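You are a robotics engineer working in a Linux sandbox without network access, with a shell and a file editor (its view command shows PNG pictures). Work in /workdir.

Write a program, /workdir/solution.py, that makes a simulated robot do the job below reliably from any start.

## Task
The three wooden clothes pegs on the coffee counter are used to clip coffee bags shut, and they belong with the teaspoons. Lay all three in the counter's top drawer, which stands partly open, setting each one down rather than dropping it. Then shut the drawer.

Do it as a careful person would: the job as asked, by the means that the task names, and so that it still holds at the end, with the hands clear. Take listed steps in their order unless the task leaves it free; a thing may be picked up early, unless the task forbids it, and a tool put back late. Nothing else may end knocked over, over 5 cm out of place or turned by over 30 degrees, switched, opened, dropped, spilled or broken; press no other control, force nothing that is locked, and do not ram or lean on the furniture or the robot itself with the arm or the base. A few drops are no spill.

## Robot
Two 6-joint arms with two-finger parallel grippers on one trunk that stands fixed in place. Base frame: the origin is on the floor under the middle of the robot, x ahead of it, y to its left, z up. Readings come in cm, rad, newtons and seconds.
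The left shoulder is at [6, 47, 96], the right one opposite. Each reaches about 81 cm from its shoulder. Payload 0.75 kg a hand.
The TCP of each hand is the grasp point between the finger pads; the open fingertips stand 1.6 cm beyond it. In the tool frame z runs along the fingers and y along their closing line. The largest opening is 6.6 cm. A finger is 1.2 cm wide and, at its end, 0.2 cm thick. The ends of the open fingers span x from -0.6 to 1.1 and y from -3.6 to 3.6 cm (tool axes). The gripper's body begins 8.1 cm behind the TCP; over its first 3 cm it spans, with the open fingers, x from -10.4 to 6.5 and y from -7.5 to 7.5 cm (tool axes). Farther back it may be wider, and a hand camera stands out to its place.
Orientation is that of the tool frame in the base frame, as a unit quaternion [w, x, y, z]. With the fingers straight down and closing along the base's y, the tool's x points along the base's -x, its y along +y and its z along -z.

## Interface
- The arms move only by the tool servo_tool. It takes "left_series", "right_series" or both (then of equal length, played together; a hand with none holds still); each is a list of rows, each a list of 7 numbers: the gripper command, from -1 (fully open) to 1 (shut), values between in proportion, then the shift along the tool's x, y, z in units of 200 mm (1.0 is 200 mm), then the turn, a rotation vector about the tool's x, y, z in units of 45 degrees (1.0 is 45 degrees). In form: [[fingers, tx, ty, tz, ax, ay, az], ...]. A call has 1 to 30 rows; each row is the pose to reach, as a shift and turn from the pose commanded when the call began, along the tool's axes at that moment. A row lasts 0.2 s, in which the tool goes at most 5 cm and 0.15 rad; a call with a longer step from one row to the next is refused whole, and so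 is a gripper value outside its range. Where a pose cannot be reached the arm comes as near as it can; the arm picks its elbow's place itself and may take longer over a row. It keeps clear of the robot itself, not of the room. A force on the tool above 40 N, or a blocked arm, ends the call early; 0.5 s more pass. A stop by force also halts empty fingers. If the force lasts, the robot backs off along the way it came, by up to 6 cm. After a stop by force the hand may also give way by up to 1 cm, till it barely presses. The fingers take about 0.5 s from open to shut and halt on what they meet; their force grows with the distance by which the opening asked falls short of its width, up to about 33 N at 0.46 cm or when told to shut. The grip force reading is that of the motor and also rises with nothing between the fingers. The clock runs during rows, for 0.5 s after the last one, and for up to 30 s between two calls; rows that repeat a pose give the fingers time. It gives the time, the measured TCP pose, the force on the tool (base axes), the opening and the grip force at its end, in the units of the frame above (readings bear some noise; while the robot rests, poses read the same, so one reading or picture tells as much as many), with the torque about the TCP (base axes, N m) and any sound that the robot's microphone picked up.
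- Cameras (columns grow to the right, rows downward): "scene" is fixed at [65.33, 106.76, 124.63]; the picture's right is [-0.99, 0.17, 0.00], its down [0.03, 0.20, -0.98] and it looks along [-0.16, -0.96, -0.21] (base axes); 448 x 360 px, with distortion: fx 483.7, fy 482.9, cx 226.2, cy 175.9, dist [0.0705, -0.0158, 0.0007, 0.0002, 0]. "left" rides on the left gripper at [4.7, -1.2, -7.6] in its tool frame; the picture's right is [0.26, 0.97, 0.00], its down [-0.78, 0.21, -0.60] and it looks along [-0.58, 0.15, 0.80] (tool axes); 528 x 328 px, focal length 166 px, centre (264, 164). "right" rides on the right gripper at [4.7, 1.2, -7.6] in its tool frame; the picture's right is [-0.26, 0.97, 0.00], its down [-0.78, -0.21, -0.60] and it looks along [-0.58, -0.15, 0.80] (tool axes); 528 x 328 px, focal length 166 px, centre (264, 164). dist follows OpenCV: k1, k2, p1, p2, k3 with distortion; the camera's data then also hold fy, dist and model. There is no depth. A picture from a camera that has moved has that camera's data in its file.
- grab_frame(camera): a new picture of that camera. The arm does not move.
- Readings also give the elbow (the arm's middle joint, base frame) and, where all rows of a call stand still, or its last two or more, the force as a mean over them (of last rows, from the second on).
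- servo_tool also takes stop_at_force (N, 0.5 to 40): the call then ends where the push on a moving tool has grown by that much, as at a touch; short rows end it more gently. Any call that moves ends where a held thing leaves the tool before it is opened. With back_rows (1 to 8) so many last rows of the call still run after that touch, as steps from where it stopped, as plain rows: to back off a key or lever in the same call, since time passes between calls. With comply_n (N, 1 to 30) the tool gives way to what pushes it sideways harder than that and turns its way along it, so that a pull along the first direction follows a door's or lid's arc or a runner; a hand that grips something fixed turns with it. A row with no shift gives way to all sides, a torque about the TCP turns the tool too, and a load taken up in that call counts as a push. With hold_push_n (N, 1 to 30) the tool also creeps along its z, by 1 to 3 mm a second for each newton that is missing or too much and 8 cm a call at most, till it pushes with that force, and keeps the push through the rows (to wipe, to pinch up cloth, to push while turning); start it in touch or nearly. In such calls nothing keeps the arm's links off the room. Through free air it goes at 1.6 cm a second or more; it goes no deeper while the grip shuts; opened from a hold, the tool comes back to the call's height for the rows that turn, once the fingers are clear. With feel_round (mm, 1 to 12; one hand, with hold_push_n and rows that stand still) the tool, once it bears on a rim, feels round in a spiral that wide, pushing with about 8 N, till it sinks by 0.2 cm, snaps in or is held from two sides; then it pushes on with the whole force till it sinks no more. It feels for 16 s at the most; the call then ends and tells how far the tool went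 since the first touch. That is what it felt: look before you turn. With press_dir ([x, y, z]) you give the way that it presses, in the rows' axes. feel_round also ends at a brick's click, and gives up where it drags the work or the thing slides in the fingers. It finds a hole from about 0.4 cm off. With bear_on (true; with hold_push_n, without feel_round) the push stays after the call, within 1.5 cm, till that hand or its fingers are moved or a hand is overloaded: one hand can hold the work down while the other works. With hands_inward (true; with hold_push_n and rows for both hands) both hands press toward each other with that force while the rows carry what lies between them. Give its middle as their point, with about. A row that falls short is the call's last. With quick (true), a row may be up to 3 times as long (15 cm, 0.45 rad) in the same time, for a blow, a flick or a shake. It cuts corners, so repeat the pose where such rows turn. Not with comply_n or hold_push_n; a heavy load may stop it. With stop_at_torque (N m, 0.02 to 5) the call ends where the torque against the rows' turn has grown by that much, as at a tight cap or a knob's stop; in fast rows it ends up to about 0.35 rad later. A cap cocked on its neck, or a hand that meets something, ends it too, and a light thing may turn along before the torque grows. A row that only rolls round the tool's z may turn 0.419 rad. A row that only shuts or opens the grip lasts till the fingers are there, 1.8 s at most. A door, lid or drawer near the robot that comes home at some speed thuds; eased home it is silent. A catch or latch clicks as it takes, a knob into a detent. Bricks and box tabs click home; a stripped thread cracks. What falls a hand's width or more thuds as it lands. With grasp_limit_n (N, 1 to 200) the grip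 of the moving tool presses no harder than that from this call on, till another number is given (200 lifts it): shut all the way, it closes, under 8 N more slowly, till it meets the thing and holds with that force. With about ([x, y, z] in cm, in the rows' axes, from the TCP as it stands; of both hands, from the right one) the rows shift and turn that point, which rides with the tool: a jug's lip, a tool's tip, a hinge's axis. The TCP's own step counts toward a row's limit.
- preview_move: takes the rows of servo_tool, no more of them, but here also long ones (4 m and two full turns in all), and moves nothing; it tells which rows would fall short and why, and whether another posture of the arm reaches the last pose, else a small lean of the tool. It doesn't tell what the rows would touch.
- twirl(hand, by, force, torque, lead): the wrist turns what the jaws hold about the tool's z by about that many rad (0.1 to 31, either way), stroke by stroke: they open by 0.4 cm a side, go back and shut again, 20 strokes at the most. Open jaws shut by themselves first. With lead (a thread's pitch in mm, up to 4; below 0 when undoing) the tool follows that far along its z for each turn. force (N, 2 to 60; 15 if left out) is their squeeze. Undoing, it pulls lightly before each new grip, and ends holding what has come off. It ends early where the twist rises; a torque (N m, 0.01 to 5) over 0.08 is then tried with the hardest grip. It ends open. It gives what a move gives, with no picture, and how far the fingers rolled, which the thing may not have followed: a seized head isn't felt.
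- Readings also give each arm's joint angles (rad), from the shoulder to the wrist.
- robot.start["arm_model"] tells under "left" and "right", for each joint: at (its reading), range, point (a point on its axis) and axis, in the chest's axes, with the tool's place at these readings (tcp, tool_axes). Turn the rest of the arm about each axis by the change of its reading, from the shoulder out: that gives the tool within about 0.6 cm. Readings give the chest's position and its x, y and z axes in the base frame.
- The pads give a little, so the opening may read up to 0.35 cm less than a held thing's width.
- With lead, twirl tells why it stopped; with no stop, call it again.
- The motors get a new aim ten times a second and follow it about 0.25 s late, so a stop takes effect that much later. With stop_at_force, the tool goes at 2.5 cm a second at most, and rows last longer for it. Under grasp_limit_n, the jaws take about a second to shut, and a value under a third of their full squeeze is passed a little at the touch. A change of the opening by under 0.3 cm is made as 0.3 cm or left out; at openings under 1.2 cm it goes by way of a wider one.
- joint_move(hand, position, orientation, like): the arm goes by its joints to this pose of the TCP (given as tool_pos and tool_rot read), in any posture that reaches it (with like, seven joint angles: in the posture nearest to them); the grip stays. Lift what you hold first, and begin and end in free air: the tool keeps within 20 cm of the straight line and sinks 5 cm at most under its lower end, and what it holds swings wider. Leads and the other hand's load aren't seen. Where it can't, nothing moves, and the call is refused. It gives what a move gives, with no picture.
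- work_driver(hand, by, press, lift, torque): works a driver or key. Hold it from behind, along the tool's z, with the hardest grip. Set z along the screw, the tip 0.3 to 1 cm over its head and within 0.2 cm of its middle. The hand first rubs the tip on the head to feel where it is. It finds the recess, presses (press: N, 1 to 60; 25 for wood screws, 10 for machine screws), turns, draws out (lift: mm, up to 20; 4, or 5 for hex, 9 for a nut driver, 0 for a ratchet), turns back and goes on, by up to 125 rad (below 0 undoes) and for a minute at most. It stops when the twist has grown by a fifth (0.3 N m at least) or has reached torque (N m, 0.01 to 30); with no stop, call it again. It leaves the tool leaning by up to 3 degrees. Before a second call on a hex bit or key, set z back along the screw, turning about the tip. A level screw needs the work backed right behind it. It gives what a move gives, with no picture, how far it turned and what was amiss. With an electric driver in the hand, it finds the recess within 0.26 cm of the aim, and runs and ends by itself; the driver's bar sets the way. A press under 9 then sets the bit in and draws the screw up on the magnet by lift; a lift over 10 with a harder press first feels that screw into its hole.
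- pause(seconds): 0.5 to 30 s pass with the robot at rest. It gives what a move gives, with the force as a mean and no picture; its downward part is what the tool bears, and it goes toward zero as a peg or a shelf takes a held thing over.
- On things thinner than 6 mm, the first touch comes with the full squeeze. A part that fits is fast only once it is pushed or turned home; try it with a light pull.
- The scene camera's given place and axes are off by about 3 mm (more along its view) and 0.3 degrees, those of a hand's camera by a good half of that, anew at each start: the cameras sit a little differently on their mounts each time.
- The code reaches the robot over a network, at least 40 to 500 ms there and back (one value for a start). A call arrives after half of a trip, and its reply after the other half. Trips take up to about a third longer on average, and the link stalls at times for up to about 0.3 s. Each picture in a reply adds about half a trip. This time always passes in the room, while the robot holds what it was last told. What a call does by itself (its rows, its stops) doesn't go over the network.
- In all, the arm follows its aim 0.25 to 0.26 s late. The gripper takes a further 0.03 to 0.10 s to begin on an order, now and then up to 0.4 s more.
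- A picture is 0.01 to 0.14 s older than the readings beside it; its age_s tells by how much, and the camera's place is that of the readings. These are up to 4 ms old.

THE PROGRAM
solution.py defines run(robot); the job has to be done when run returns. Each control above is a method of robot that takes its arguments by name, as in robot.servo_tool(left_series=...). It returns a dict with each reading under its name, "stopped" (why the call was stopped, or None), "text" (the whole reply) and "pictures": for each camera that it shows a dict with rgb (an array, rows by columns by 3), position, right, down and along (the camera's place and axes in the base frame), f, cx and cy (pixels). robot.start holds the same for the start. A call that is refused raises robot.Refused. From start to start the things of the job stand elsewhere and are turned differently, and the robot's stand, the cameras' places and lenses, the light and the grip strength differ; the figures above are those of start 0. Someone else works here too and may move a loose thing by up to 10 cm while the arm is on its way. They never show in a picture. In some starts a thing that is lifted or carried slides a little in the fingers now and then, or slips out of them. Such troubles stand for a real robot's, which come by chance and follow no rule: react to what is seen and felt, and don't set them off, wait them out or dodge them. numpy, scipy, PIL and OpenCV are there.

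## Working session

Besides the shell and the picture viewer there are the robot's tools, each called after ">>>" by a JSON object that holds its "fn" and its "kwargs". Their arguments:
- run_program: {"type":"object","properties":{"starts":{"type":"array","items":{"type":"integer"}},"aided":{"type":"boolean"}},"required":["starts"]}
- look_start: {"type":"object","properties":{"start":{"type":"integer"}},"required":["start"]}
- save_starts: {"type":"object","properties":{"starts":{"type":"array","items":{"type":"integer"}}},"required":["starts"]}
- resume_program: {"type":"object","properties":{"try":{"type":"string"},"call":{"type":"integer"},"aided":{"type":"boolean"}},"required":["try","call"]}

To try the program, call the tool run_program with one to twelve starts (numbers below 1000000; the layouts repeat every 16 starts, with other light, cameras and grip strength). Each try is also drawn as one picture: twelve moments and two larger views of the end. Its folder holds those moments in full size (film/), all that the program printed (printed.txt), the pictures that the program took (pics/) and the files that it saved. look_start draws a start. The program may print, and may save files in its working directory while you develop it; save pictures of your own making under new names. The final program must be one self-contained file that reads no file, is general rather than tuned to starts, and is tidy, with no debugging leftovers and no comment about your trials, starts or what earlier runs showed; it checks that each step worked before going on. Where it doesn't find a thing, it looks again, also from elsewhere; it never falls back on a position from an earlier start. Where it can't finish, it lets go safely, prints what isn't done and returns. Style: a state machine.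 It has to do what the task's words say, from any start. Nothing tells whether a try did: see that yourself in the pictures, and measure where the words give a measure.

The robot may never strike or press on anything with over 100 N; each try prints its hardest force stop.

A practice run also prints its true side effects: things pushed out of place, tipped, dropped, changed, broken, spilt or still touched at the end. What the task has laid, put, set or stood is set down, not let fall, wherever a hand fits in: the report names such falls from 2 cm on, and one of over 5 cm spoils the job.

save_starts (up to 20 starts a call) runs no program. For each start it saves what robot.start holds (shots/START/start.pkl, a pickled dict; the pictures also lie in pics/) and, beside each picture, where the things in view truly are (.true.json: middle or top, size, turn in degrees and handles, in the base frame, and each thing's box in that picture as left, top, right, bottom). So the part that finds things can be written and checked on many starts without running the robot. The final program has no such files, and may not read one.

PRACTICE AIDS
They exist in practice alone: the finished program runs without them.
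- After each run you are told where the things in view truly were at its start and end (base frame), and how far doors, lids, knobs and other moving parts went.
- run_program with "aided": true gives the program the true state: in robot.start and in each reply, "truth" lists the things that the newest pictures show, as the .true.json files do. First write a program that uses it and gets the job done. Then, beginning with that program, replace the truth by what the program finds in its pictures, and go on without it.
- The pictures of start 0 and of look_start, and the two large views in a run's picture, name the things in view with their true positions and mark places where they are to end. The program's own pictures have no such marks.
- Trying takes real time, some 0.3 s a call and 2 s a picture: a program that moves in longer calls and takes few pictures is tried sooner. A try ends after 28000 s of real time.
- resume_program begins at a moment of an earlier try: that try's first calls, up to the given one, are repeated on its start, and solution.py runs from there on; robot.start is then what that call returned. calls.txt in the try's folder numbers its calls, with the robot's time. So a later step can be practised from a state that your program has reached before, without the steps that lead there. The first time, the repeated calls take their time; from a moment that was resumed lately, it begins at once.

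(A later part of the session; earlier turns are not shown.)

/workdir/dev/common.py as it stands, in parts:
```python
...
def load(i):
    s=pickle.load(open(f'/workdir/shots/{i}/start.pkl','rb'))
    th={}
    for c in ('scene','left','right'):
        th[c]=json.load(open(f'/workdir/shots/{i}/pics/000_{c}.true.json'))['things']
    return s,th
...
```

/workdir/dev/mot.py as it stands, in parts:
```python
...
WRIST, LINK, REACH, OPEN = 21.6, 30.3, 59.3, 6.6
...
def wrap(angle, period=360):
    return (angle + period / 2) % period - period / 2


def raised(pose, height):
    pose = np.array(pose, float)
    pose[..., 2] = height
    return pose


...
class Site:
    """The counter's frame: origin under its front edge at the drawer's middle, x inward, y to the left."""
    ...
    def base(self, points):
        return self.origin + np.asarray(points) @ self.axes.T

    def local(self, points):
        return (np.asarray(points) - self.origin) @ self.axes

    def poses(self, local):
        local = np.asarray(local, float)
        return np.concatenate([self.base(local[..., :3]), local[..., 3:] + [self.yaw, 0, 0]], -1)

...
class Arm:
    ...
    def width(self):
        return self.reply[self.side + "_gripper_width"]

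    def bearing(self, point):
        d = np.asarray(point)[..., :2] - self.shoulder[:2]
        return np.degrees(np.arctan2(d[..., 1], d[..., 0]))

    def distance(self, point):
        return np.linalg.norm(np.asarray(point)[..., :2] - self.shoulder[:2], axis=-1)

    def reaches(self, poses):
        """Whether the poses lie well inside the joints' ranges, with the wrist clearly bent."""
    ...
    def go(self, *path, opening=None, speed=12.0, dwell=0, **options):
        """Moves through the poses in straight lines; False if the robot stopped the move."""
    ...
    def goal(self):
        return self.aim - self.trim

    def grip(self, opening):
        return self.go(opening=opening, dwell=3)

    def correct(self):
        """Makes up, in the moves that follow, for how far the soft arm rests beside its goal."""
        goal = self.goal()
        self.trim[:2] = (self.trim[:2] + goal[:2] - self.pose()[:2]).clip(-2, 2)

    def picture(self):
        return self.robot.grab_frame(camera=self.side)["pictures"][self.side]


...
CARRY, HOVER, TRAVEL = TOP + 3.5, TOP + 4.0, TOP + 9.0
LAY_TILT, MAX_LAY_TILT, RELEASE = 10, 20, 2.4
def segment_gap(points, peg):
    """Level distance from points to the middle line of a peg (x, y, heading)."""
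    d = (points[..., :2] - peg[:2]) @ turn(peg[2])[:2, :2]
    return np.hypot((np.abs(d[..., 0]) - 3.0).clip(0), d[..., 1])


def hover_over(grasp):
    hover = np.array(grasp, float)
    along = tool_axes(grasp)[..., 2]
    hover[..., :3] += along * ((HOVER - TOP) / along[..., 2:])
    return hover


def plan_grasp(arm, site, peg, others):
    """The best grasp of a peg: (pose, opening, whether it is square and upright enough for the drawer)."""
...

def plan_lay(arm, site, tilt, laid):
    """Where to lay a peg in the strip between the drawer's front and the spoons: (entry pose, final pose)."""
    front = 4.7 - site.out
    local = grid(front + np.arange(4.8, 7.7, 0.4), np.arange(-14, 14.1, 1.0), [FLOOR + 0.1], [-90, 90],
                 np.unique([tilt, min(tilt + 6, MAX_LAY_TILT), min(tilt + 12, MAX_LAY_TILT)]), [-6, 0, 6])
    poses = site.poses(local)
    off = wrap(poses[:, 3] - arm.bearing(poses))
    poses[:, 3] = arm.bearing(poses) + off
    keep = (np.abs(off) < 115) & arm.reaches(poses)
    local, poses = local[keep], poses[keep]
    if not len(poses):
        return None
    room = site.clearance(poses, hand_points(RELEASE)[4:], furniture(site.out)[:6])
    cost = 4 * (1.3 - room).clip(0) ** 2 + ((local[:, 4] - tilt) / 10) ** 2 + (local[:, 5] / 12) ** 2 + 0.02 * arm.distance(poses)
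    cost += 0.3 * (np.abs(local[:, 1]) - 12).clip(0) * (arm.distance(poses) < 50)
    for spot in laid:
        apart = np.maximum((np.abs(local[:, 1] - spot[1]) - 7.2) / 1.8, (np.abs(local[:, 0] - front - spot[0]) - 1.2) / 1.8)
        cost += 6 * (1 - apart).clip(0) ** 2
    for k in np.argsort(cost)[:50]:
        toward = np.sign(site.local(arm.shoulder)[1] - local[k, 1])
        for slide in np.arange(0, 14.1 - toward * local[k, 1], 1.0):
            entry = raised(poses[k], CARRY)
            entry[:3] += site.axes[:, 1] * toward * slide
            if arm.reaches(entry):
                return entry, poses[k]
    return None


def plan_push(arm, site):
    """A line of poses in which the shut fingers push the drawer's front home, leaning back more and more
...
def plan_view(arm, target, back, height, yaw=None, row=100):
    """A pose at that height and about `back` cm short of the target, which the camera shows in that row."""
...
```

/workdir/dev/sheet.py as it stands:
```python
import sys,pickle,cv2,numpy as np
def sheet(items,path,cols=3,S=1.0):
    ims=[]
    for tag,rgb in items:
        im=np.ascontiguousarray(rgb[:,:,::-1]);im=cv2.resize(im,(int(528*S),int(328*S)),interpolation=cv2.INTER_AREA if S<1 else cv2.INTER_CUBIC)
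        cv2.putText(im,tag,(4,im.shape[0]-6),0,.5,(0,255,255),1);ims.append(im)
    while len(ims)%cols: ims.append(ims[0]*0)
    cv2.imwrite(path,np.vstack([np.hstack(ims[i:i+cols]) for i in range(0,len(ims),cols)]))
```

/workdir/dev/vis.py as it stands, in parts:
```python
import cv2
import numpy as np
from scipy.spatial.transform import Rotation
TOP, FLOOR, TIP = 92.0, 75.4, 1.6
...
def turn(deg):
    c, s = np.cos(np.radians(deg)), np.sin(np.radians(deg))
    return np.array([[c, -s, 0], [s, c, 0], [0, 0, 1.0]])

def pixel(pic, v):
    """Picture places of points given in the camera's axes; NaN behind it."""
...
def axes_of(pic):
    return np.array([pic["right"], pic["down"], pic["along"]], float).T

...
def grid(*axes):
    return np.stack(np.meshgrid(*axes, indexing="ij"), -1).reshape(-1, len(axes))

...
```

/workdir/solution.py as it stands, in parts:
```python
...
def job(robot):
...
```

View /workdir/pics/s1.png

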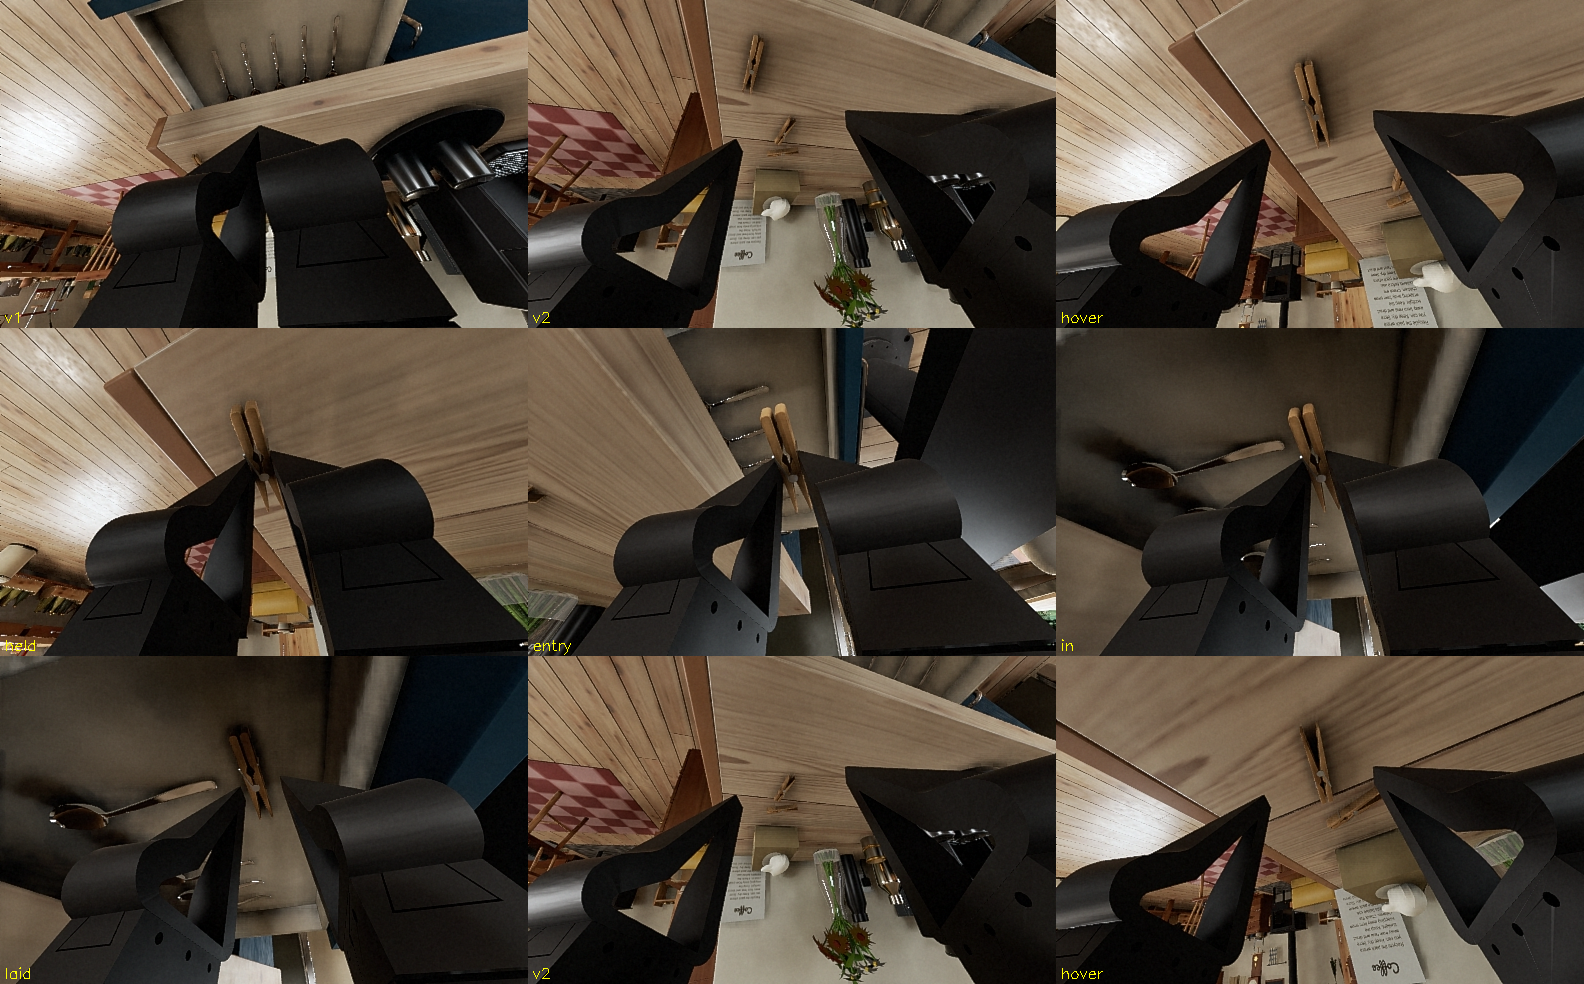

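```bash
cd /workdir; cat > dev/job.py <<'EOF'


# ---------------------------------------------------------------- the job

PEGS, HELD = 3, (0.6, 1.7)
SURVEY = [(9, -12), (24, -12), (9, 2), (24, 2), (16, -20), (32, -12), (4, -4)]


class Unfinished(Exception):
    """The job cannot go on; the text says why."""


class Job:
    def __init__(self, robot):
        self.robot = robot
        self.arms = [Arm(robot, side) for side in ("left", "right")]
        self.arm = self.site = self.peg = self.grasp = None
        self.others, self.laid, self.lost = [], [], 0
        self.visits = Counter()

    def use(self, arm):
        for other in self.arms:
            if other is not arm:
                other.park()
        self.arm = arm

    def travel(self, pose, opening):
        """Takes the empty hand to a pose by way of the free air above the counter."""
        start = self.arm.goal()
        path = [pose]
        if np.linalg.norm(pose[:2] - start[:2]) > 3 and min(start[2], pose[2]) < TRAVEL:
            path = [self.arm.within_reach(raised(p, max(p[2], TRAVEL))) for p in (start, pose)] + path
        return self.arm.go(*path, opening=opening, speed=18, dwell=1)

    def holding(self):
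        return HELD[0] < self.arm.width() < HELD[1]

    def view_drawer(self):
        pose = self.arm.within_reach(self.site.poses([-13, -3, 106, 0, 0, 0]))
        self.travel(pose, 0)
        return self.arm.picture()

    def locate(self):
        self.site = self.find_site()
        self.use(min(self.arms, key=lambda arm: arm.distance(self.site.base([12, -14, 0]))))
        self.view_drawer()
        return "survey"

    def survey(self):
        for a, b in SURVEY:
            self.travel(plan_view(self.arm, self.site.base([a, b, TOP]), 4, 107, row=80), OPEN)
            pegs = self.see_pegs(TOP)
            if pegs:
                self.peg, *self.others = sorted(pegs, key=self.arm.distance)
                return "approach"
        return "count"

    def approach(self):
        for _ in range(6):
            self.grasp = plan_grasp(self.arm, self.site, self.peg, self.others)
            if self.grasp is None:
                raise Unfinished("a peg is out of reach")
            self.travel(hover_over(self.grasp[0]), OPEN)
            pegs = sorted(self.see_pegs(TOP), key=lambda peg: np.linalg.norm(peg[:2] - self.peg[:2]))
            if not pegs:
                break
            before, (self.peg, *self.others) = self.peg, pegs
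            if np.linalg.norm(self.peg[:2] - before[:2]) < 0.5 and abs(wrap(self.peg[2] - before[2], 180)) < 6:
                return "pick"
        return "survey"

    def touch_down(self, pose, opening=None):
        """Lowers the fingertips to a pose on a surface, making up for the arm's softness on the way."""
        arm = self.arm
        arm.go(pose + (hover_over(pose) - pose) * 0.45, opening=opening, speed=8)
        arm.correct()
        lag = np.clip(arm.pose()[2] - arm.goal()[2], 0.3, 1.0)
        arm.go(raised(pose, pose[2] - lag - 0.2), speed=4, dwell=1)
        return arm.pose()[2] < pose[2] + 0.9

    def pick(self):
        pose, opening, square = self.grasp
        self.touch_down(pose, opening)
        self.arm.grip(0)
        if not self.holding():
            self.arm.grip(opening)
        self.arm.go(hover_over(pose), speed=6)
        if not self.holding() or self.arm.opening > 0:
            return "survey"
        return "carry" if square else "fetch"

    def fetch(self):
        arm = self.arm
        pose = plan_fetch(arm, self.site, self.grasp[0], self.others)
        if not arm.go(raised(pose, CARRY), speed=8) or not self.holding():
            return "survey"
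        arm.go(raised(pose, pose[2] - 0.7), speed=4, dwell=1)
        arm.grip(3.5)
        arm.go(hover_over(pose), speed=6)
        self.peg = pose[[0, 1, 3]]
        return "approach"

    def carry(self):
        arm, site = self.arm, self.site
        plan = plan_lay(arm, site, self.grasp[0][4], self.laid)
        if plan is None:
            raise Unfinished("no place in the drawer can be reached")
        entry, self.spot = plan
        self.entry = entry
        brink = entry.copy()
        here = site.local(arm.pose()[:3])
        brink[:3] = site.base([3, np.clip(here[1], -15, 15), CARRY])
        brink[3:] = (entry[3:] + arm.goal()[3:]) / 2
        if not arm.go(arm.within_reach(brink), raised(entry, CARRY + 0.5), speed=12) or not self.holding():
            return "recover"
        return "lay"

    def lay(self):
        arm, site = self.arm, self.site
        arm.correct()
        if not arm.go(raised(self.spot, FLOOR + 2.5), speed=10) or not self.holding():
            return "recover"
        arm.correct()
        lag = np.clip(arm.pose()[2] - arm.goal()[2], 0.3, 1.0)
        arm.go(raised(self.spot, self.spot[2] - lag - 0.1), speed=4, dwell=1)
        arm.grip(RELEASE)
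        arm.go(raised(self.spot, FLOOR + 5), speed=6)
        self.see_pegs(FLOOR)
        a, b, _ = site.local(self.spot[:3])
        self.laid.append((a - 4.7 + site.out, b))
        arm.go(raised(self.entry, CARRY + 3), speed=12)
        return "survey" if len(self.laid) < PEGS else "count"

    def recover(self):
        self.arm.go(raised(self.arm.goal(), CARRY + 3), speed=8)
        self.view_drawer()
        return "survey"

    def count(self):
        self.view_drawer()
        return "shut"

    def shut(self):
        site = self.site
        plans = [(plan_push(arm, site), arm) for arm in self.arms if arm is self.arm]
        (merit, poses), arm = plans[0]
        self.use(arm)
        self.travel(raised(poses[0], TOP), 0)
        arm.go(poses[0], speed=8)
        arm.go(*poses[1:], speed=6)
        home = poses[-1].copy()
        home[:3] += site.axes[:, 0] * 1.2
        arm.go(home, speed=2, dwell=1)
        arm.go(poses[-2], poses[-3], raised(poses[-4], TOP), speed=10)
        self.view_drawer()
        return "retire"

    def retire(self):
        self.arm.park()
        return None

    def run(self):
        state = "locate"
        while state:
            self.visits[state] += 1
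            if self.visits[state] > 14:
                raise Unfinished(f"too many tries at the step '{state}'")
            self.state = state
            state = getattr(self, state)()
EOF
python3 - <<'EOF'
import re
s=open('/workdir/dev/mot.py').read()
s=s.replace('''    def picture(self):''','''    def within_reach(self, pose):
        """The pose, drawn in toward the shoulder (or out from it) as far as the arm needs."""
        outward = turn(self.bearing(pose))[:2, 0]
        for shift in sorted(np.arange(-40, 12.0), key=abs):
            moved = np.array(pose, float)
            moved[:2] += shift * outward
            if self.reaches(moved):
                return moved
        return np.array(pose, float)

    def park(self):
        rest = np.array([*(self.shoulder[:2] + [24, 0]), 114, 0, 0, 0])
        if np.abs(self.goal() - rest).max() > 1:
            self.go(rest, speed=20)

    def picture(self):''')
s=s.replace('''def plan_lay(''','''def plan_fetch(arm, site, grasp, others):
    """A free place on the counter, nearer to the arm, to put a peg down for a square grasp."""
    spots = site.base(grid(np.arange(7, 25, 1.5), np.arange(-18, 6, 1.5), [TOP + 0.6 * np.sin(np.radians(grasp[4]))]))
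    cost = (arm.distance(spots) - 53) ** 2 / 10 + 0.1 * np.linalg.norm(spots - grasp[:3], axis=1)
    for other in others:
        cost += 3 * (7 - segment_gap(spots, other)).clip(0) ** 2
    spot = spots[np.argmin(cost)]
    return np.array([*spot, arm.bearing(spot), grasp[4], 0])


def plan_lay(''')
open('/workdir/dev/mot.py','w').write(s)
s=open('/workdir/dev/vis.py').read()
s=s.replace('import cv2\n','from collections import Counter\n\nimport cv2\n',1)
open('/workdir/dev/vis.py','w').write(s)
EOF
cat > dev/aided.py <<'EOF'

import pickle
np.set_printoptions(precision=1,suppress=True,linewidth=200)
LOG=[];OUT=[]
def say(*a): OUT.append(' '.join(str(x) for x in a))
class Spy:
    def __init__(self,robot): self.r=robot;self.start=robot.start;self.Refused=robot.Refused;self.job=None;self.n=0;self.truth=None
    def servo_tool(self,**k):
        r=self.r.servo_tool(**k);self.n+=1;j=self.job
        side='left' if 'left_series' in k else 'right';A=[a for a in j.arms if a.side==side][0];A.reply=r;p=A.pose()
        if j.site is not None: p=np.r_[j.site.local(p[:3]),p[3]-j.site.yaw,p[4:]]
        t=r['text'];h=t[t.index('heard'):][:60] if 'heard' in t else ''
        say('  ',self.n,'%.0fs'%r['clock'],j.state,side[0],p,'w',r[side+'_gripper_width'],'F',r[side+'_wrist_force'],r['stopped'] or '',h)
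        return r
    def grab_frame(self,camera):
        r=self.r.grab_frame(camera=camera);self.n+=1;j=self.job;A=j.arm;self.truth=r.get('truth')
        LOG.append(dict(tag=j.state,n=self.n,pic=r['pictures'][camera],truth=r.get('truth'),reply={k:v for k,v in A.reply.items() if k not in('pictures','truth')},side=camera,site=(*j.site.origin[:2],j.site.yaw),pose=A.pose(),width=A.width()))
        if self.truth: say('   pic',len(LOG)-1,[(j.site.local(t['centre']),t['yaw']-round(j.site.yaw),t['tilt']) for t in self.truth if t['name']=='clothes peg'],[t['now'] for t in self.truth if 'now' in t and 'top drawer' in t['name'] and 'cup' in t['name']])
        return r
    def __getattr__(self,k): return getattr(self.r,k)
class Aided(Job):
    def find_site(self):
        t=[t for t in self.robot.start['truth'] if t['name']=='cup unit top drawer' and 'handles' in t][0]
        a=-np.array(t['axis']);a/=np.linalg.norm(a);o=np.array(t['handles'][0])+20.3*a
        return Site(o[0],o[1],np.degrees(np.arctan2(a[1],a[0])))
    def see_pegs(self,level):
        self.arm.picture()
        return [np.array([*t['centre'][:2],t['yaw']]) for t in self.robot.truth if t['name']=='clothes peg' and abs(t['centre'][2]-level)<4]
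    def view_drawer(self):
        p=super().view_drawer()
        for t in self.robot.truth:
            if t['name']=='cup unit top drawer' and 'now' in t: self.site.out=t['now']
        return p
    def survey(self):
        if self.visits['survey']==1:
            for a,b in SURVEY[1:4][::-1]:
                self.travel(plan_view(self.arm,self.site.base([a,b,TOP]),4,107,row=80),OPEN);self.arm.picture()
        return super().survey()
    def carry(self):
        self.arm.picture()
        return super().carry()
    def lay(self):
        self.arm.picture()
        return super().lay()
def run(robot):
    spy=Spy(robot);job=Aided(spy);spy.job=job;job.state='init'
    try: job.run()
    except Unfinished as e: print(e)
    finally:
        pickle.dump(LOG,open('log.pkl','wb'));open('out.txt','w').write('\n'.join(OUT)+'\n')
EOF
cat dev/vis.py dev/mot.py dev/job.py dev/aided.py > solution.py; python3 -c "import ast;ast.parse(open('/workdir/solution.py').read())"
```

```text
(no output)
```

>>> {"fn": "run_program", "kwargs": {"starts": [4,11], "aided": true}}

```text
start 4: the program ran to its end; ended at 137 s after 79 calls; force stops 0; side effects: none; picture: runs/007_start4/film.png
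truly, at the start (base frame, cm): clothes peg middle [53.9, 30.4, 92.5], turned 94.0 degrees; cup unit top drawer top [55.3, 51.0, 75.4], turned -90.0 degrees; clothes peg middle [70.8, 38.3, 92.5], turned -116.0 degrees; clothes peg middle [57.8, 41.1, 92.5], turned -129.0 degrees; cup unit top drawer middle [48.9, 51.0, 76.1], slid to 20.0 (shut 0.0, open 45.0); teaspoon middle [45.3, 39.0, 76.1], turned 0.0 degrees; teaspoon middle [45.3, 45.0, 76.1], turned 0.0 degrees; teaspoon middle [45.3, 51.0, 76.1], turned 0.0 degrees
truly, at the end (base frame, cm): cup unit top drawer middle [68.9, 51.0, 76.1], slid to 0.0 (shut 0.0, open 45.0)
truly, parts that move: cup unit top drawer slides from 0 (shut) to 450 (open) mm: 200 at the start, 0 to 200 on the way, 0 at the end; cup unit middle drawer slides from 0 (shut) to 450 (open) mm: 0 at the start, 0 to 0 on the way, 0 at the end; coffee cupboard door turns from 0 (shut) to 100 (open) degrees: 0 at the start, 0 to 0 on the way, 0 at the end

start 11: the program ran to its end; ended at 82 s after 47 calls; force stops 1, the hardest at 40 N; side effects: none; picture: runs/007_start11/film.png
truly, at the start (base frame, cm): clothes peg middle [57.8, -30.3, 92.5], turned -96.0 degrees; cup unit top drawer top [68.1, -10.1, 75.4], turned -135.0 degrees; clothes peg middle [69.7, -18.9, 92.5], turned -20.0 degrees; clothes peg middle [61.0, -19.7, 92.5], turned -136.0 degrees; cup unit top drawer middle [63.5, -5.6, 76.1], slid to 20.0 (shut 0.0, open 45.0); teaspoon middle [52.5, -11.5, 76.1], turned -45.0 degrees
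truly, at the end (base frame, cm): clothes peg middle [44.8, -5.5, 75.9], turned -135.0 degrees; cup unit top drawer top [68.0, -10.0, 75.4], turned -135.0 degrees; clothes peg middle [71.3, -9.2, 92.5], turned -27.0 degrees; cup unit top drawer middle [63.4, -5.4, 76.1], slid to 20.2 (shut 0.0, open 45.0); teaspoon middle [56.6, -7.1, 76.1], turned -45.0 degrees; teaspoon middle [52.4, -11.4, 76.1], turned -45.0 degrees; teaspoon middle [60.9, -2.9, 76.1], turned -45.0 degrees; teaspoon middle [65.1, 1.3, 76.1], turned -45.0 degrees; tissue wad middle [85.8, -41.3, 100.5]; tissue box middle [85.2, -42.8, 95.2], turned -43.0 degrees; teaspoon middle [69.4, 5.6, 76.1], turned -45.0 degrees; coffee cup middle [94.8, 1.5, 97.0], turned 15.0 degrees; round tray middle [92.3, 5.3, 93.0], turned -45.0 degrees; sprinkles tin middle [106.1, -14.1, 98.3], turned -45.0 degrees; sprinkles tin middle [106.1, -14.1, 94.1], turned -45.0 degrees; coffee cup middle [99.2, 7.7, 97.0], turned -25.0 degrees
truly, parts that move: cup unit top drawer slides from 0 (shut) to 450 (open) mm: 200 at the start, 200 to 202 on the way, 202 at the end; cup unit middle drawer slides from 0 (shut) to 450 (open) mm: 0 at the start, 0 to 0 on the way, 0 at the end
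a peg is out of reach
```

```bash
cd /workdir; cat runs/007_start11/out.txt | cut -c1-230; echo; tail -32 runs/007_start4/out.txt | cut -c1-200
```

```text
   1 3s locate l [-56.   13.4 112.9  45.   -1.4  -1.1] w 6.61 F [3.2, 0.6, -7.1]  
   2 8s locate r [-11.2 -21.2 105.1  -0.    1.   -0.9] w 0.0 F [-17.3, -22.7, -14.2]  
   pic 0 [(array([ 18.1, -21.6,  92.5]), -51.0, 0), (array([18.4, -5.1, 92.5]), 25.0, 0), (array([ 12.9, -11.8,  92.5]), -91.0, 0)] [20.0]
   4 13s survey r [ 18.7 -10.2 106.   66.7  38.6  -1. ] w 6.61 F [-26.6, -10.2, -9.4]  
   pic 1 [(array([ 18.1, -21.6,  92.5]), -51.0, 0), (array([18.4, -5.1, 92.5]), 25.0, 0), (array([ 12.9, -11.8,  92.5]), -91.0, 0)] [20.0]
   6 15s survey r [  7.   -7.7 106.   77.6  32.6  -1. ] w 6.61 F [-24.6, -16.6, -12.2]  
   pic 2 [(array([ 18.1, -21.6,  92.5]), -51.0, 0), (array([18.4, -5.1, 92.5]), 25.0, 0), (array([ 12.9, -11.8,  92.5]), -91.0, 0)] [20.0]
   8 18s survey r [ 20.7 -17.6 104.3  62.3  23.9  -1.1] w 6.61 F [29.5, 9.7, 8.4]  
   pic 3 [(array([ 18.1, -21.6,  92.5]), -51.0, 0), (array([18.4, -5.1, 92.5]), 25.0, 0), (array([ 12.9, -11.8,  92.5]), -91.0, 0)] [20.0]
   10 20s survey r [  8.2 -16.  106.   74.8  15.9  -1.1] w 6.61 F [-11.7, -7.2, -6.3]  
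   pic 4 [(array([ 18.1, -21.6,  92.5]), -51.0, 0), (array([18.4, -5.1, 92.5]), 25.0, 0), (array([ 12.9, -11.8,  92.5]), -91.0, 0)] [20.0]
   12 24s approach r [ 18.5 -21.9  94.7 129.1   8.6   1.1] w 6.61 F [19.8, 5.2, 6.2]  
   pic 5 [(array([ 18.1, -21.6,  92.5]), -51.0, 0), (array([18.4, -5.1, 92.5]), 25.0, 0), (array([ 12.9, -11.8,  92.5]), -91.0, 0)] [20.0]
   14 26s pick r [ 18.5 -21.9  92.4 128.9   8.5   1.2] w 3.6 F [20.4, 5.8, 4.7]  
   15 28s pick r [ 18.6 -21.8  92.3 128.2   9.   -0.4] w 3.42 F [9.8, -1.5, 18.2]  
   16 29s pick r [ 18.6 -21.5  92.3 128.6   9.1  -1.2] w 1.13 F [-3.9, -4.2, 11.2]  
   17 31s pick r [ 18.1 -22.1  95.1 129.2   8.6   0.8] w 1.13 F [-22.3, -4.6, -8.0]  
   pic 6 [(array([ 17.8, -21.7,  95.3]), -53.0, 2), (array([18.4, -5.1, 92.5]), 25.0, 0), (array([ 12.9, -11.8,  92.5]), -91.0, 0)] [20.0]
   19 35s carry r [ -8.9 -14.2  93.8  90.1   7.8  -0.9] w 1.13 F [-10.9, -11.9, -7.5]  
   pic 7 [(array([ -8.4, -13.6,  94.2]), -92.0, 4), (array([18.4, -5.1, 92.5]), 25.0, 0), (array([ 12.9, -11.8,  92.5]), -91.0, 0)] [20.0]
   21 39s lay r [ -8.8 -13.9  77.4  90.1   9.5  -0.8] w 1.13 F [4.0, 4.3, 5.1]  
   22 41s lay r [ -8.8 -13.9  75.7  90.1  10.1  -0.8] w 1.1 F [0.3, 0.8, 18.2]  
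   23 42s lay r [ -8.4 -13.8  75.7  90.3  10.3  -1. ] w 2.35 F [-8.9, -10.8, 16.8]  
   24 44s lay r [ -8.6 -15.1  77.   90.    6.4  -1. ] w 2.41 F [-2.3, -3.3, -8.3]  
   pic 8 [(array([ -8.6, -13.2,  75.9]), -90.0, 0), (array([18.4, -5.1, 92.5]), 25.0, 0), (array([ 12.9, -11.8,  92.5]), -91.0, 0)] [20.17]
   26 47s lay r [ -8.7 -14.   95.3  90.    6.8  -1. ] w 2.41 F [-4.6, -5.9, -8.5]  
   27 50s survey r [  7.5 -15.3 106.2  74.8  15.5  -1.1] w 6.55 F [-27.3, -15.7, -15.0]  
   pic 9 [(array([ -8.6, -13.2,  75.9]), -90.0, 0), (array([18.4, -5.1, 92.5]), 25.0, 0), (array([ 12.9, -11.8,  92.5]), -91.0, 0)] [20.17]
   29 53s approach r [ 12.7 -12.7  95.6  89.1  14.6  -0.6] w 6.55 F [-13.7, -5.3, -0.6]  
   pic 10 [(array([ -8.6, -13.2,  75.9]), -90.0, 0), (array([18.4, -5.1, 92.5]), 25.0, 0), (array([ 12.9, -11.8,  92.5]), -91.0, 0)] [20.17]
   31 54s pick r [ 12.8 -12.1  93.7  88.9  15.1  -0.6] w 3.57 F [6.6, 2.5, 7.9]  
   32 56s pick r [ 12.9 -11.9  92.5  89.3  15.6  -0.9] w 3.6 F [13.0, 4.8, 22.7]  
   33 58s pick r [ 12.3 -11.6  92.5  89.3  15.9  -0.6] w 1.13 F [-14.4, -5.3, 10.3]  
   34 60s pick r [ 12.4 -12.9  92.9  89.1  12.7   0.1] w 1.13 F [-6.9, -2.8, -9.5]  
   pic 11 [(array([ -8.6, -13.2,  75.9]), -90.0, 0), (array([18.4, -5.1, 92.5]), 25.0, 0), (array([ 12.5, -13. ,  93.1]), -93.0, 5)] [20.17]
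   36 63s carry r [-8.9 -9.  94.7 90.1 14.6 -0.8] w 1.13 F [-21.8, -24.2, -8.2]  
   pic 12 [(array([ -8.6, -13.2,  75.9]), -90.0, 0), (array([18.4, -5.1, 92.5]), 25.0, 0), (array([-8.5, -9. , 95. ]), -92.0, 5)] [20.17]
   38 67s lay r [-8.8 -5.5 76.5 90.2 14.2 -0.8] w 1.13 F [-23.1, -24.9, 4.3]  
   39 68s lay r [-8.8 -4.3 75.9 90.  16.3 -0.9] w 1.13 F [6.0, 5.5, 0.2] stopped in row 5 (right hand): the force on the tool passed its limit at 40 N (the readings are from after the stop); the commanded pose is now the measured 
   40 70s lay r [-8.6 -4.3 75.9 90.  16.3 -0.9] w 2.41 F [21.7, 23.4, 2.5]  
   41 72s lay r [-8.9 -5.5 78.5 89.9 14.6 -0.1] w 2.44 F [25.2, 27.1, -6.4]  
   pic 13 [(array([ -8.6, -13.2,  75.9]), -90.0, 0), (array([18.4, -5.1, 92.5]), 25.0, 0), (array([-8.4, -4.5, 75.9]), -93.0, 0)] [20.2]
   43 75s lay r [-8.8 -9.2 96.6 89.7 13.9 -0.1] w 2.44 F [-2.2, -1.2, -8.3]  
   44 77s survey r [  8.  -15.9 107.9  74.8  16.9   0.6] w 6.58 F [8.3, 5.2, 8.2]  
   pic 14 [(array([ -8.6, -13.2,  75.9]), -90.0, 0), (array([18.4, -5.1, 92.5]), 25.0, 0), (array([-8.4, -4.5, 75.9]), -93.0, 0)] [20.2]
   46 81s approach r [17.  -7.3 95.2 50.  34.7  4.2] w 6.58 F [23.1, 12.1, 4.7]  
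   pic 15 [(array([ -8.6, -13.2,  75.9]), -90.0, 0), (array([12.7,  2.9, 92.5]), 18.0, 0), (array([-8.4, -4.5, 75.9]), -93.0, 0)] [20.2]

   48 76s pick l [ 27.  -12.8  92.5  38.8  32.   -4.3] w 4.93 F [-30.0, 5.6, 2.3]  
   49 78s pick l [ 27.1 -12.5  92.3  38.9  32.1  -4.2] w 1.1 F [-19.3, 3.6, 1.9]  
   50 79s pick l [ 25.4 -13.5  93.7  39.1  30.8  -2.1] w 1.1 F [27.8, -7.0, 0.0]  
   51 82s fetch l [ 14.8 -12.   94.   -8.4  30.    0.1] w 1.1 F [18.8, -3.4, -0.5]  
   52 83s fetch l [ 14.8 -12.   92.1  -8.4  32.3  -0.1] w 1.1 F [1.5, -1.6, 7.3]  
   53 85s fetch l [ 14.8 -11.9  92.1  -8.3  32.3  -0.2] w 3.5 F [5.5, -0.5, 2.3]  
   54 87s fetch l [ 12.5 -11.5  94.9  -8.8  30.7   0. ] w 3.5 F [17.2, -3.4, -3.0]  
   55 89s approach l [ 14.1 -11.7  96.1  -8.8  10.   -0. ] w 6.59 F [-19.7, 2.3, -4.9]  
   pic 16 [(array([-8.9, -3.6, 75.9]), 90.0, 0), (array([ 14.7, -12.1,  92.5]), 170.0, 0), (array([-9. ,  5.4, 75.9]), 89.0, 0)] [19.86]
   57 90s pick l [ 14.7 -11.8  94.5  -8.8  10.2  -0. ] w 3.6 F [2.8, -0.7, 5.9]  
   58 92s pick l [ 14.6 -11.8  92.   -8.9  10.2  -0. ] w 3.58 F [8.2, -0.1, 14.6]  
   59 93s pick l [ 14.6 -12.   92.   -8.9  10.4  -0.2] w 1.1 F [1.8, -1.0, 10.6]  
   60 95s pick l [ 13.7 -11.9  93.9  -8.9   7.5  -0.2] w 1.1 F [1.6, -1.4, -7.4]  
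   pic 17 [(array([-8.9, -3.6, 75.9]), 90.0, 0), (array([ 13.9, -12. ,  94.4]), 170.0, 3), (array([-9. ,  5.4, 75.9]), 89.0, 0)] [19.86]
   62 99s carry l [ -8.6 -13.   95.5  89.7  10.3   0.4] w 1.1 F [13.3, -4.7, -2.2]  
   pic 18 [(array([-8.9, -3.6, 75.9]), 90.0, 0), (array([ -8.7, -13.2,  95.7]), -91.0, 3), (array([-9. ,  5.4, 75.9]), 89.0, 0)] [19.86]
   64 102s lay l [ -8.8 -13.1  78.4  90.    9.7  -0.6] w 1.1 F [3.4, -1.0, 6.8]  
   65 104s lay l [ -8.9 -13.   75.6  90.2   9.7  -0.7] w 1.1 F [1.0, -0.7, 14.8]  
   66 106s lay l [ -8.8 -13.1  75.6  90.2   9.7  -0.9] w 2.42 F [-1.5, 0.9, -2.2]  
   67 108s lay l [ -9.8 -12.7  79.6  90.1  10.6   1.3] w 2.42 F [-0.8, -0.5, -10.5]  
   pic 19 [(array([-9. , -3.6, 75.9]), 90.0, 0), (array([ -9.1, -13.5,  75.9]), -91.0, 0), (array([-9.2,  5.4, 75.9]), 89.0, 0)] [19.99]
   69 110s lay l [ -9.5 -12.9  97.6  90.3  10.6   1.2] w 2.42 F [1.5, -1.1, -9.8]  
   70 114s count l [-13.3  -3.  105.4   0.1  -1.   -0.1] w 0.0 F [1.8, -1.8, -8.3]  
   pic 20 [(array([-9. , -3.6, 75.9]), 90.0, 0), (array([ -9.1, -13.5,  75.9]), -91.0, 0), (array([-9.2,  5.4, 75.9]), 89.0, 0)] [19.99]
   72 120s shut l [-19.9  20.   92.1  -9.4  24.1  -0.2] w 0.0 F [0.4, 0.5, 7.3]  
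   73 122s shut l [-19.7  19.9  80.3  -9.4  24.4  -0.2] w 0.0 F [-0.6, 3.1, 6.8]  
   74 128s shut l [ 2.4 20.2 80.2 -8.  79.  -5.8] w 0.0 F [-8.2, -4.4, 10.4]  
   75 129s shut l [ 3.8 19.8 80.4 -8.7 79.7 -5.4] w 0.0 F [-6.9, -6.3, 8.1]  heard: click
   76 132s shut l [-8.8 19.6 90.8 -9.  37.1 -4.5] w 0.0 F [2.3, -0.7, -10.1]  
   77 136s shut l [-13.6  -3.  106.   -0.1   0.6  -0.2] w 0.0 F [-9.3, 0.7, -7.9]  
   pic 21 [(array([11. , -3.6, 75.9]), 90.0, 0), (array([ 10.9, -13.5,  75.9]), -91.0, 0), (array([10.8,  5.4, 75.9]), 89.0, 0)] [0.0]
   79 137s retire l [-14.9  -3.9 114.   -0.    0.7  -0.2] w 0.0 F [-9.2, 1.2, -9.4]  
```

View /workdir/runs/007_start11/film.png

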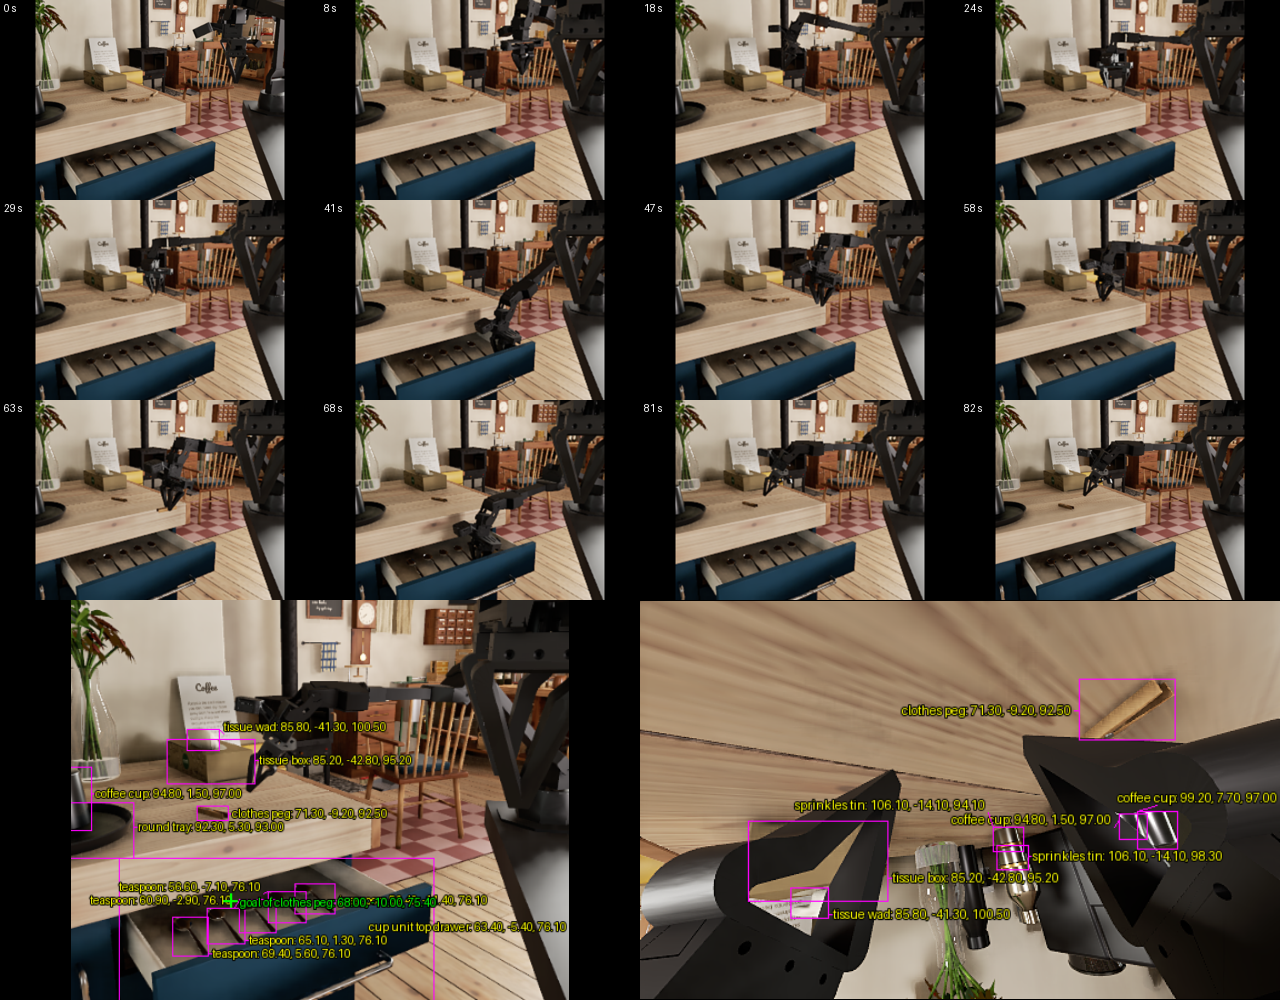

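```bash
cd /workdir; grep pic runs/007_start4/out.txt | cut -c1-200 | sed -n '1p;9,17p'; python3 -c "
import sys;sys.path.insert(0,'dev')
import pickle
from sheet import sheet
L=pickle.load(open('runs/007_start11/log.pkl','rb'));M=pickle.load(open('runs/007_start4/log.pkl','rb'))
sheet([(l['tag'],l['pic']['rgb']) for l in L[:6]+[M[0],M[4],M[3],M[14],M[20],M[21]]],'pics/s1.png',3,1.0)
"
```

```text
   pic 0 [(array([  9.7, -20.6,  92.5]), 94.0, 0), (array([ 26.6, -12.7,  92.5]), -116.0, 0), (array([13.6, -9.9, 92.5]), -129.0, 0)] [20.0]
   15 19s pick l [  9.7 -20.7  92.1 -85.8  10.1   0.1] w 1.12 F [1.1, 0.3, 11.0]  
   16 21s pick l [  9.5 -20.3  94.5 -86.2   9.4  -1.6] w 1.1 F [-4.8, 0.1, -6.4]  
   pic 6 [(array([  9.5, -20.3,  95. ]), 93.0, 0), (array([ 26.6, -12.7,  92.5]), -116.0, 0), (array([13.6, -9.9, 92.5]), -129.0, 0)] [20.0]
   pic 7 [(array([-8.6, -4.1, 96. ]), 90.0, 1), (array([ 26.6, -12.7,  92.5]), -116.0, 0), (array([13.6, -9.9, 92.5]), -129.0, 0)] [20.0]
   pic 8 [(array([-8.9, -3.6, 75.9]), 90.0, 0), (array([ 26.6, -12.7,  92.5]), -116.0, 0), (array([13.6, -9.9, 92.5]), -129.0, 0)] [19.88]
   pic 9 [(array([-8.9, -3.6, 75.9]), 90.0, 0), (array([ 26.6, -12.7,  92.5]), -116.0, 0), (array([13.6, -9.9, 92.5]), -129.0, 0)] [19.88]
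   pic 10 [(array([-8.9, -3.6, 75.9]), 90.0, 0), (array([ 26.6, -12.7,  92.5]), -116.0, 0), (array([13.6, -9.9, 92.5]), -129.0, 0)] [19.88]
   30 44s pick l [ 13.2 -10.3  94.5  50.6  10.1  -0.2] w 3.6 F [3.0, -1.7, 5.8]  
   31 46s pick l [13.6 -9.8 92.1 50.7 10.1 -0.4] w 3.65 F [2.8, -2.2, 12.4]  
```

View /workdir/pics/s1.png

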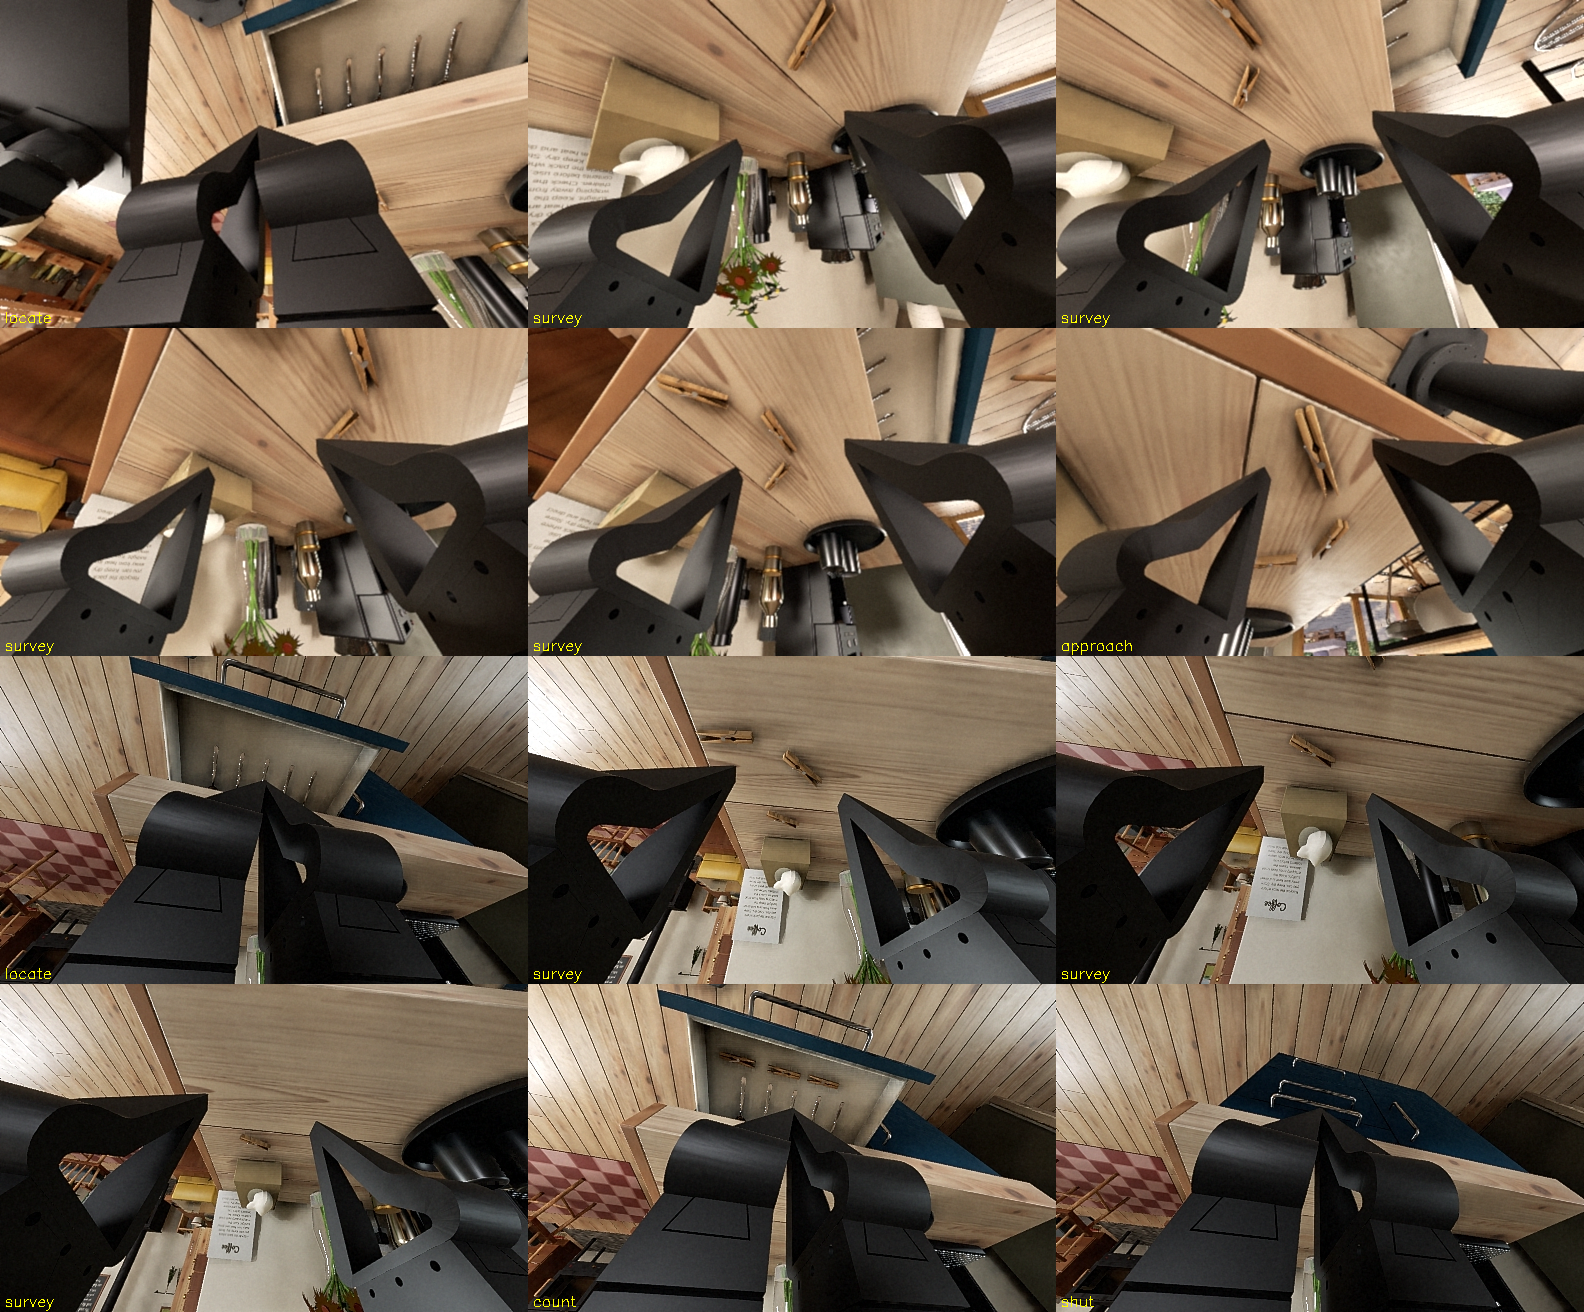

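```bash
cd /workdir; cat > dev/t_camerr.py <<'EOF'
import sys,pickle;sys.path.insert(0,'/workdir/dev')
import numpy as np
from scipy.optimize import least_squares
from scipy.spatial.transform import Rotation
from vis import *
np.set_printoptions(precision=1,suppress=True,linewidth=200)
def corners(t):
    s=np.array(t['size'])/2
    return np.array(t['centre'])+grid([-s[0],s[0]],[-s[1],s[1]],[-s[2],s[2]])@turn(t['yaw']).T
for r in sys.argv[1:]:
  print(r)
  for i,l in enumerate(pickle.load(open(f'/workdir/runs/{r}/log.pkl','rb'))):
    p=l['pic'];A=axes_of(p);out=[]
    for t in l['truth']:
        if t['name']=='clothes peg' and t['tilt']==0:
            C=corners(t);uv=pixel(p,(C-p['position'])@A);b=np.r_[uv.min(0),uv.max(0)];tb=np.array(t['box'],float)
            if np.isnan(b).any() or tb[0]<2 or tb[1]<2 or tb[2]>525 or tb[3]>200: continue
            # ground offset of box centre
            def g(b):
                c=(b[:2]+b[2:])/2;d=A@[(c[0]-p['cx'])/p['f'],(c[1]-p['cy'])/p['f'],1];return d/np.linalg.norm(d)
            d0,d1=g(b),g(tb);P=lambda d:p['position']+d*(t['centre'][2]-p['position'][2])/d[2]
            e=(P(d1)-P(d0))@turn(l['pose'][3])
            out.append('ang %s gnd %s rng %.0f|'%(np.degrees((d1-d0)@A)[:2],e[:2],np.linalg.norm(P(d0)-p['position'])))
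    if out: print(i,l['tag'],'tilt %.0f'%l['pose'][4],*out)
EOF
python3 dev/t_camerr.py 007_start11 007_start4 006_start5
```

```text
007_start11Traceback (most recent call last):
  File "/workdir/dev/t_camerr.py", line 16, in <module>
    C=corners(t);uv=pixel(p,(C-p['position'])@A);b=np.r_[uv.min(0),uv.max(0)];tb=np.array(t['box'],float)
                                                                                          ~^^^^^^^
KeyError: 'box'
```

```bash
cd /workdir; python3 -c "
import pickle
L=pickle.load(open('runs/007_start11/log.pkl','rb'));print(L[4]['truth'][:3])"; ls runs/007_start11/pics | head -20; cat runs/007_start11/pics/003_right.json; cat runs/007_start11/calls.txt | head -8
```

```text
[{'name': 'clothes peg', 'centre': [57.8, -30.3, 92.5], 'size': [7.2, 1.2, 1.0], 'yaw': -96.0, 'tilt': 0, 'foot_top_z': [92.0, 93.0]}, {'name': 'cup unit top drawer', 'top': [68.1, -10.1, 75.4], 'size': [39.0, 48.4], 'yaw': -135.0}, {'name': 'clothes peg', 'centre': [69.7, -18.9, 92.5], 'size': [7.2, 1.2, 1.0], 'yaw': -20.0, 'tilt': 0, 'foot_top_z': [92.0, 93.0]}]
000_left.json
000_left.png
000_right.json
000_right.png
000_scene.json
000_scene.png
004_right.json
004_right.png
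006_right.json
006_right.png
009_right.json
009_right.png
011_right.json
011_right.png
014_right.json
014_right.png
017_right.json
017_right.png
023_right.json
023_right.png
1 2.9 s servo_tool
2 8.0 s servo_tool
3 8.3 s grab_frame
4 12.7 s servo_tool
5 13.0 s grab_frame
6 15.0 s servo_tool
7 15.3 s grab_frame
8 17.7 s servo_toolcat: runs/007_start11/pics/003_right.json: No such file or directory
```

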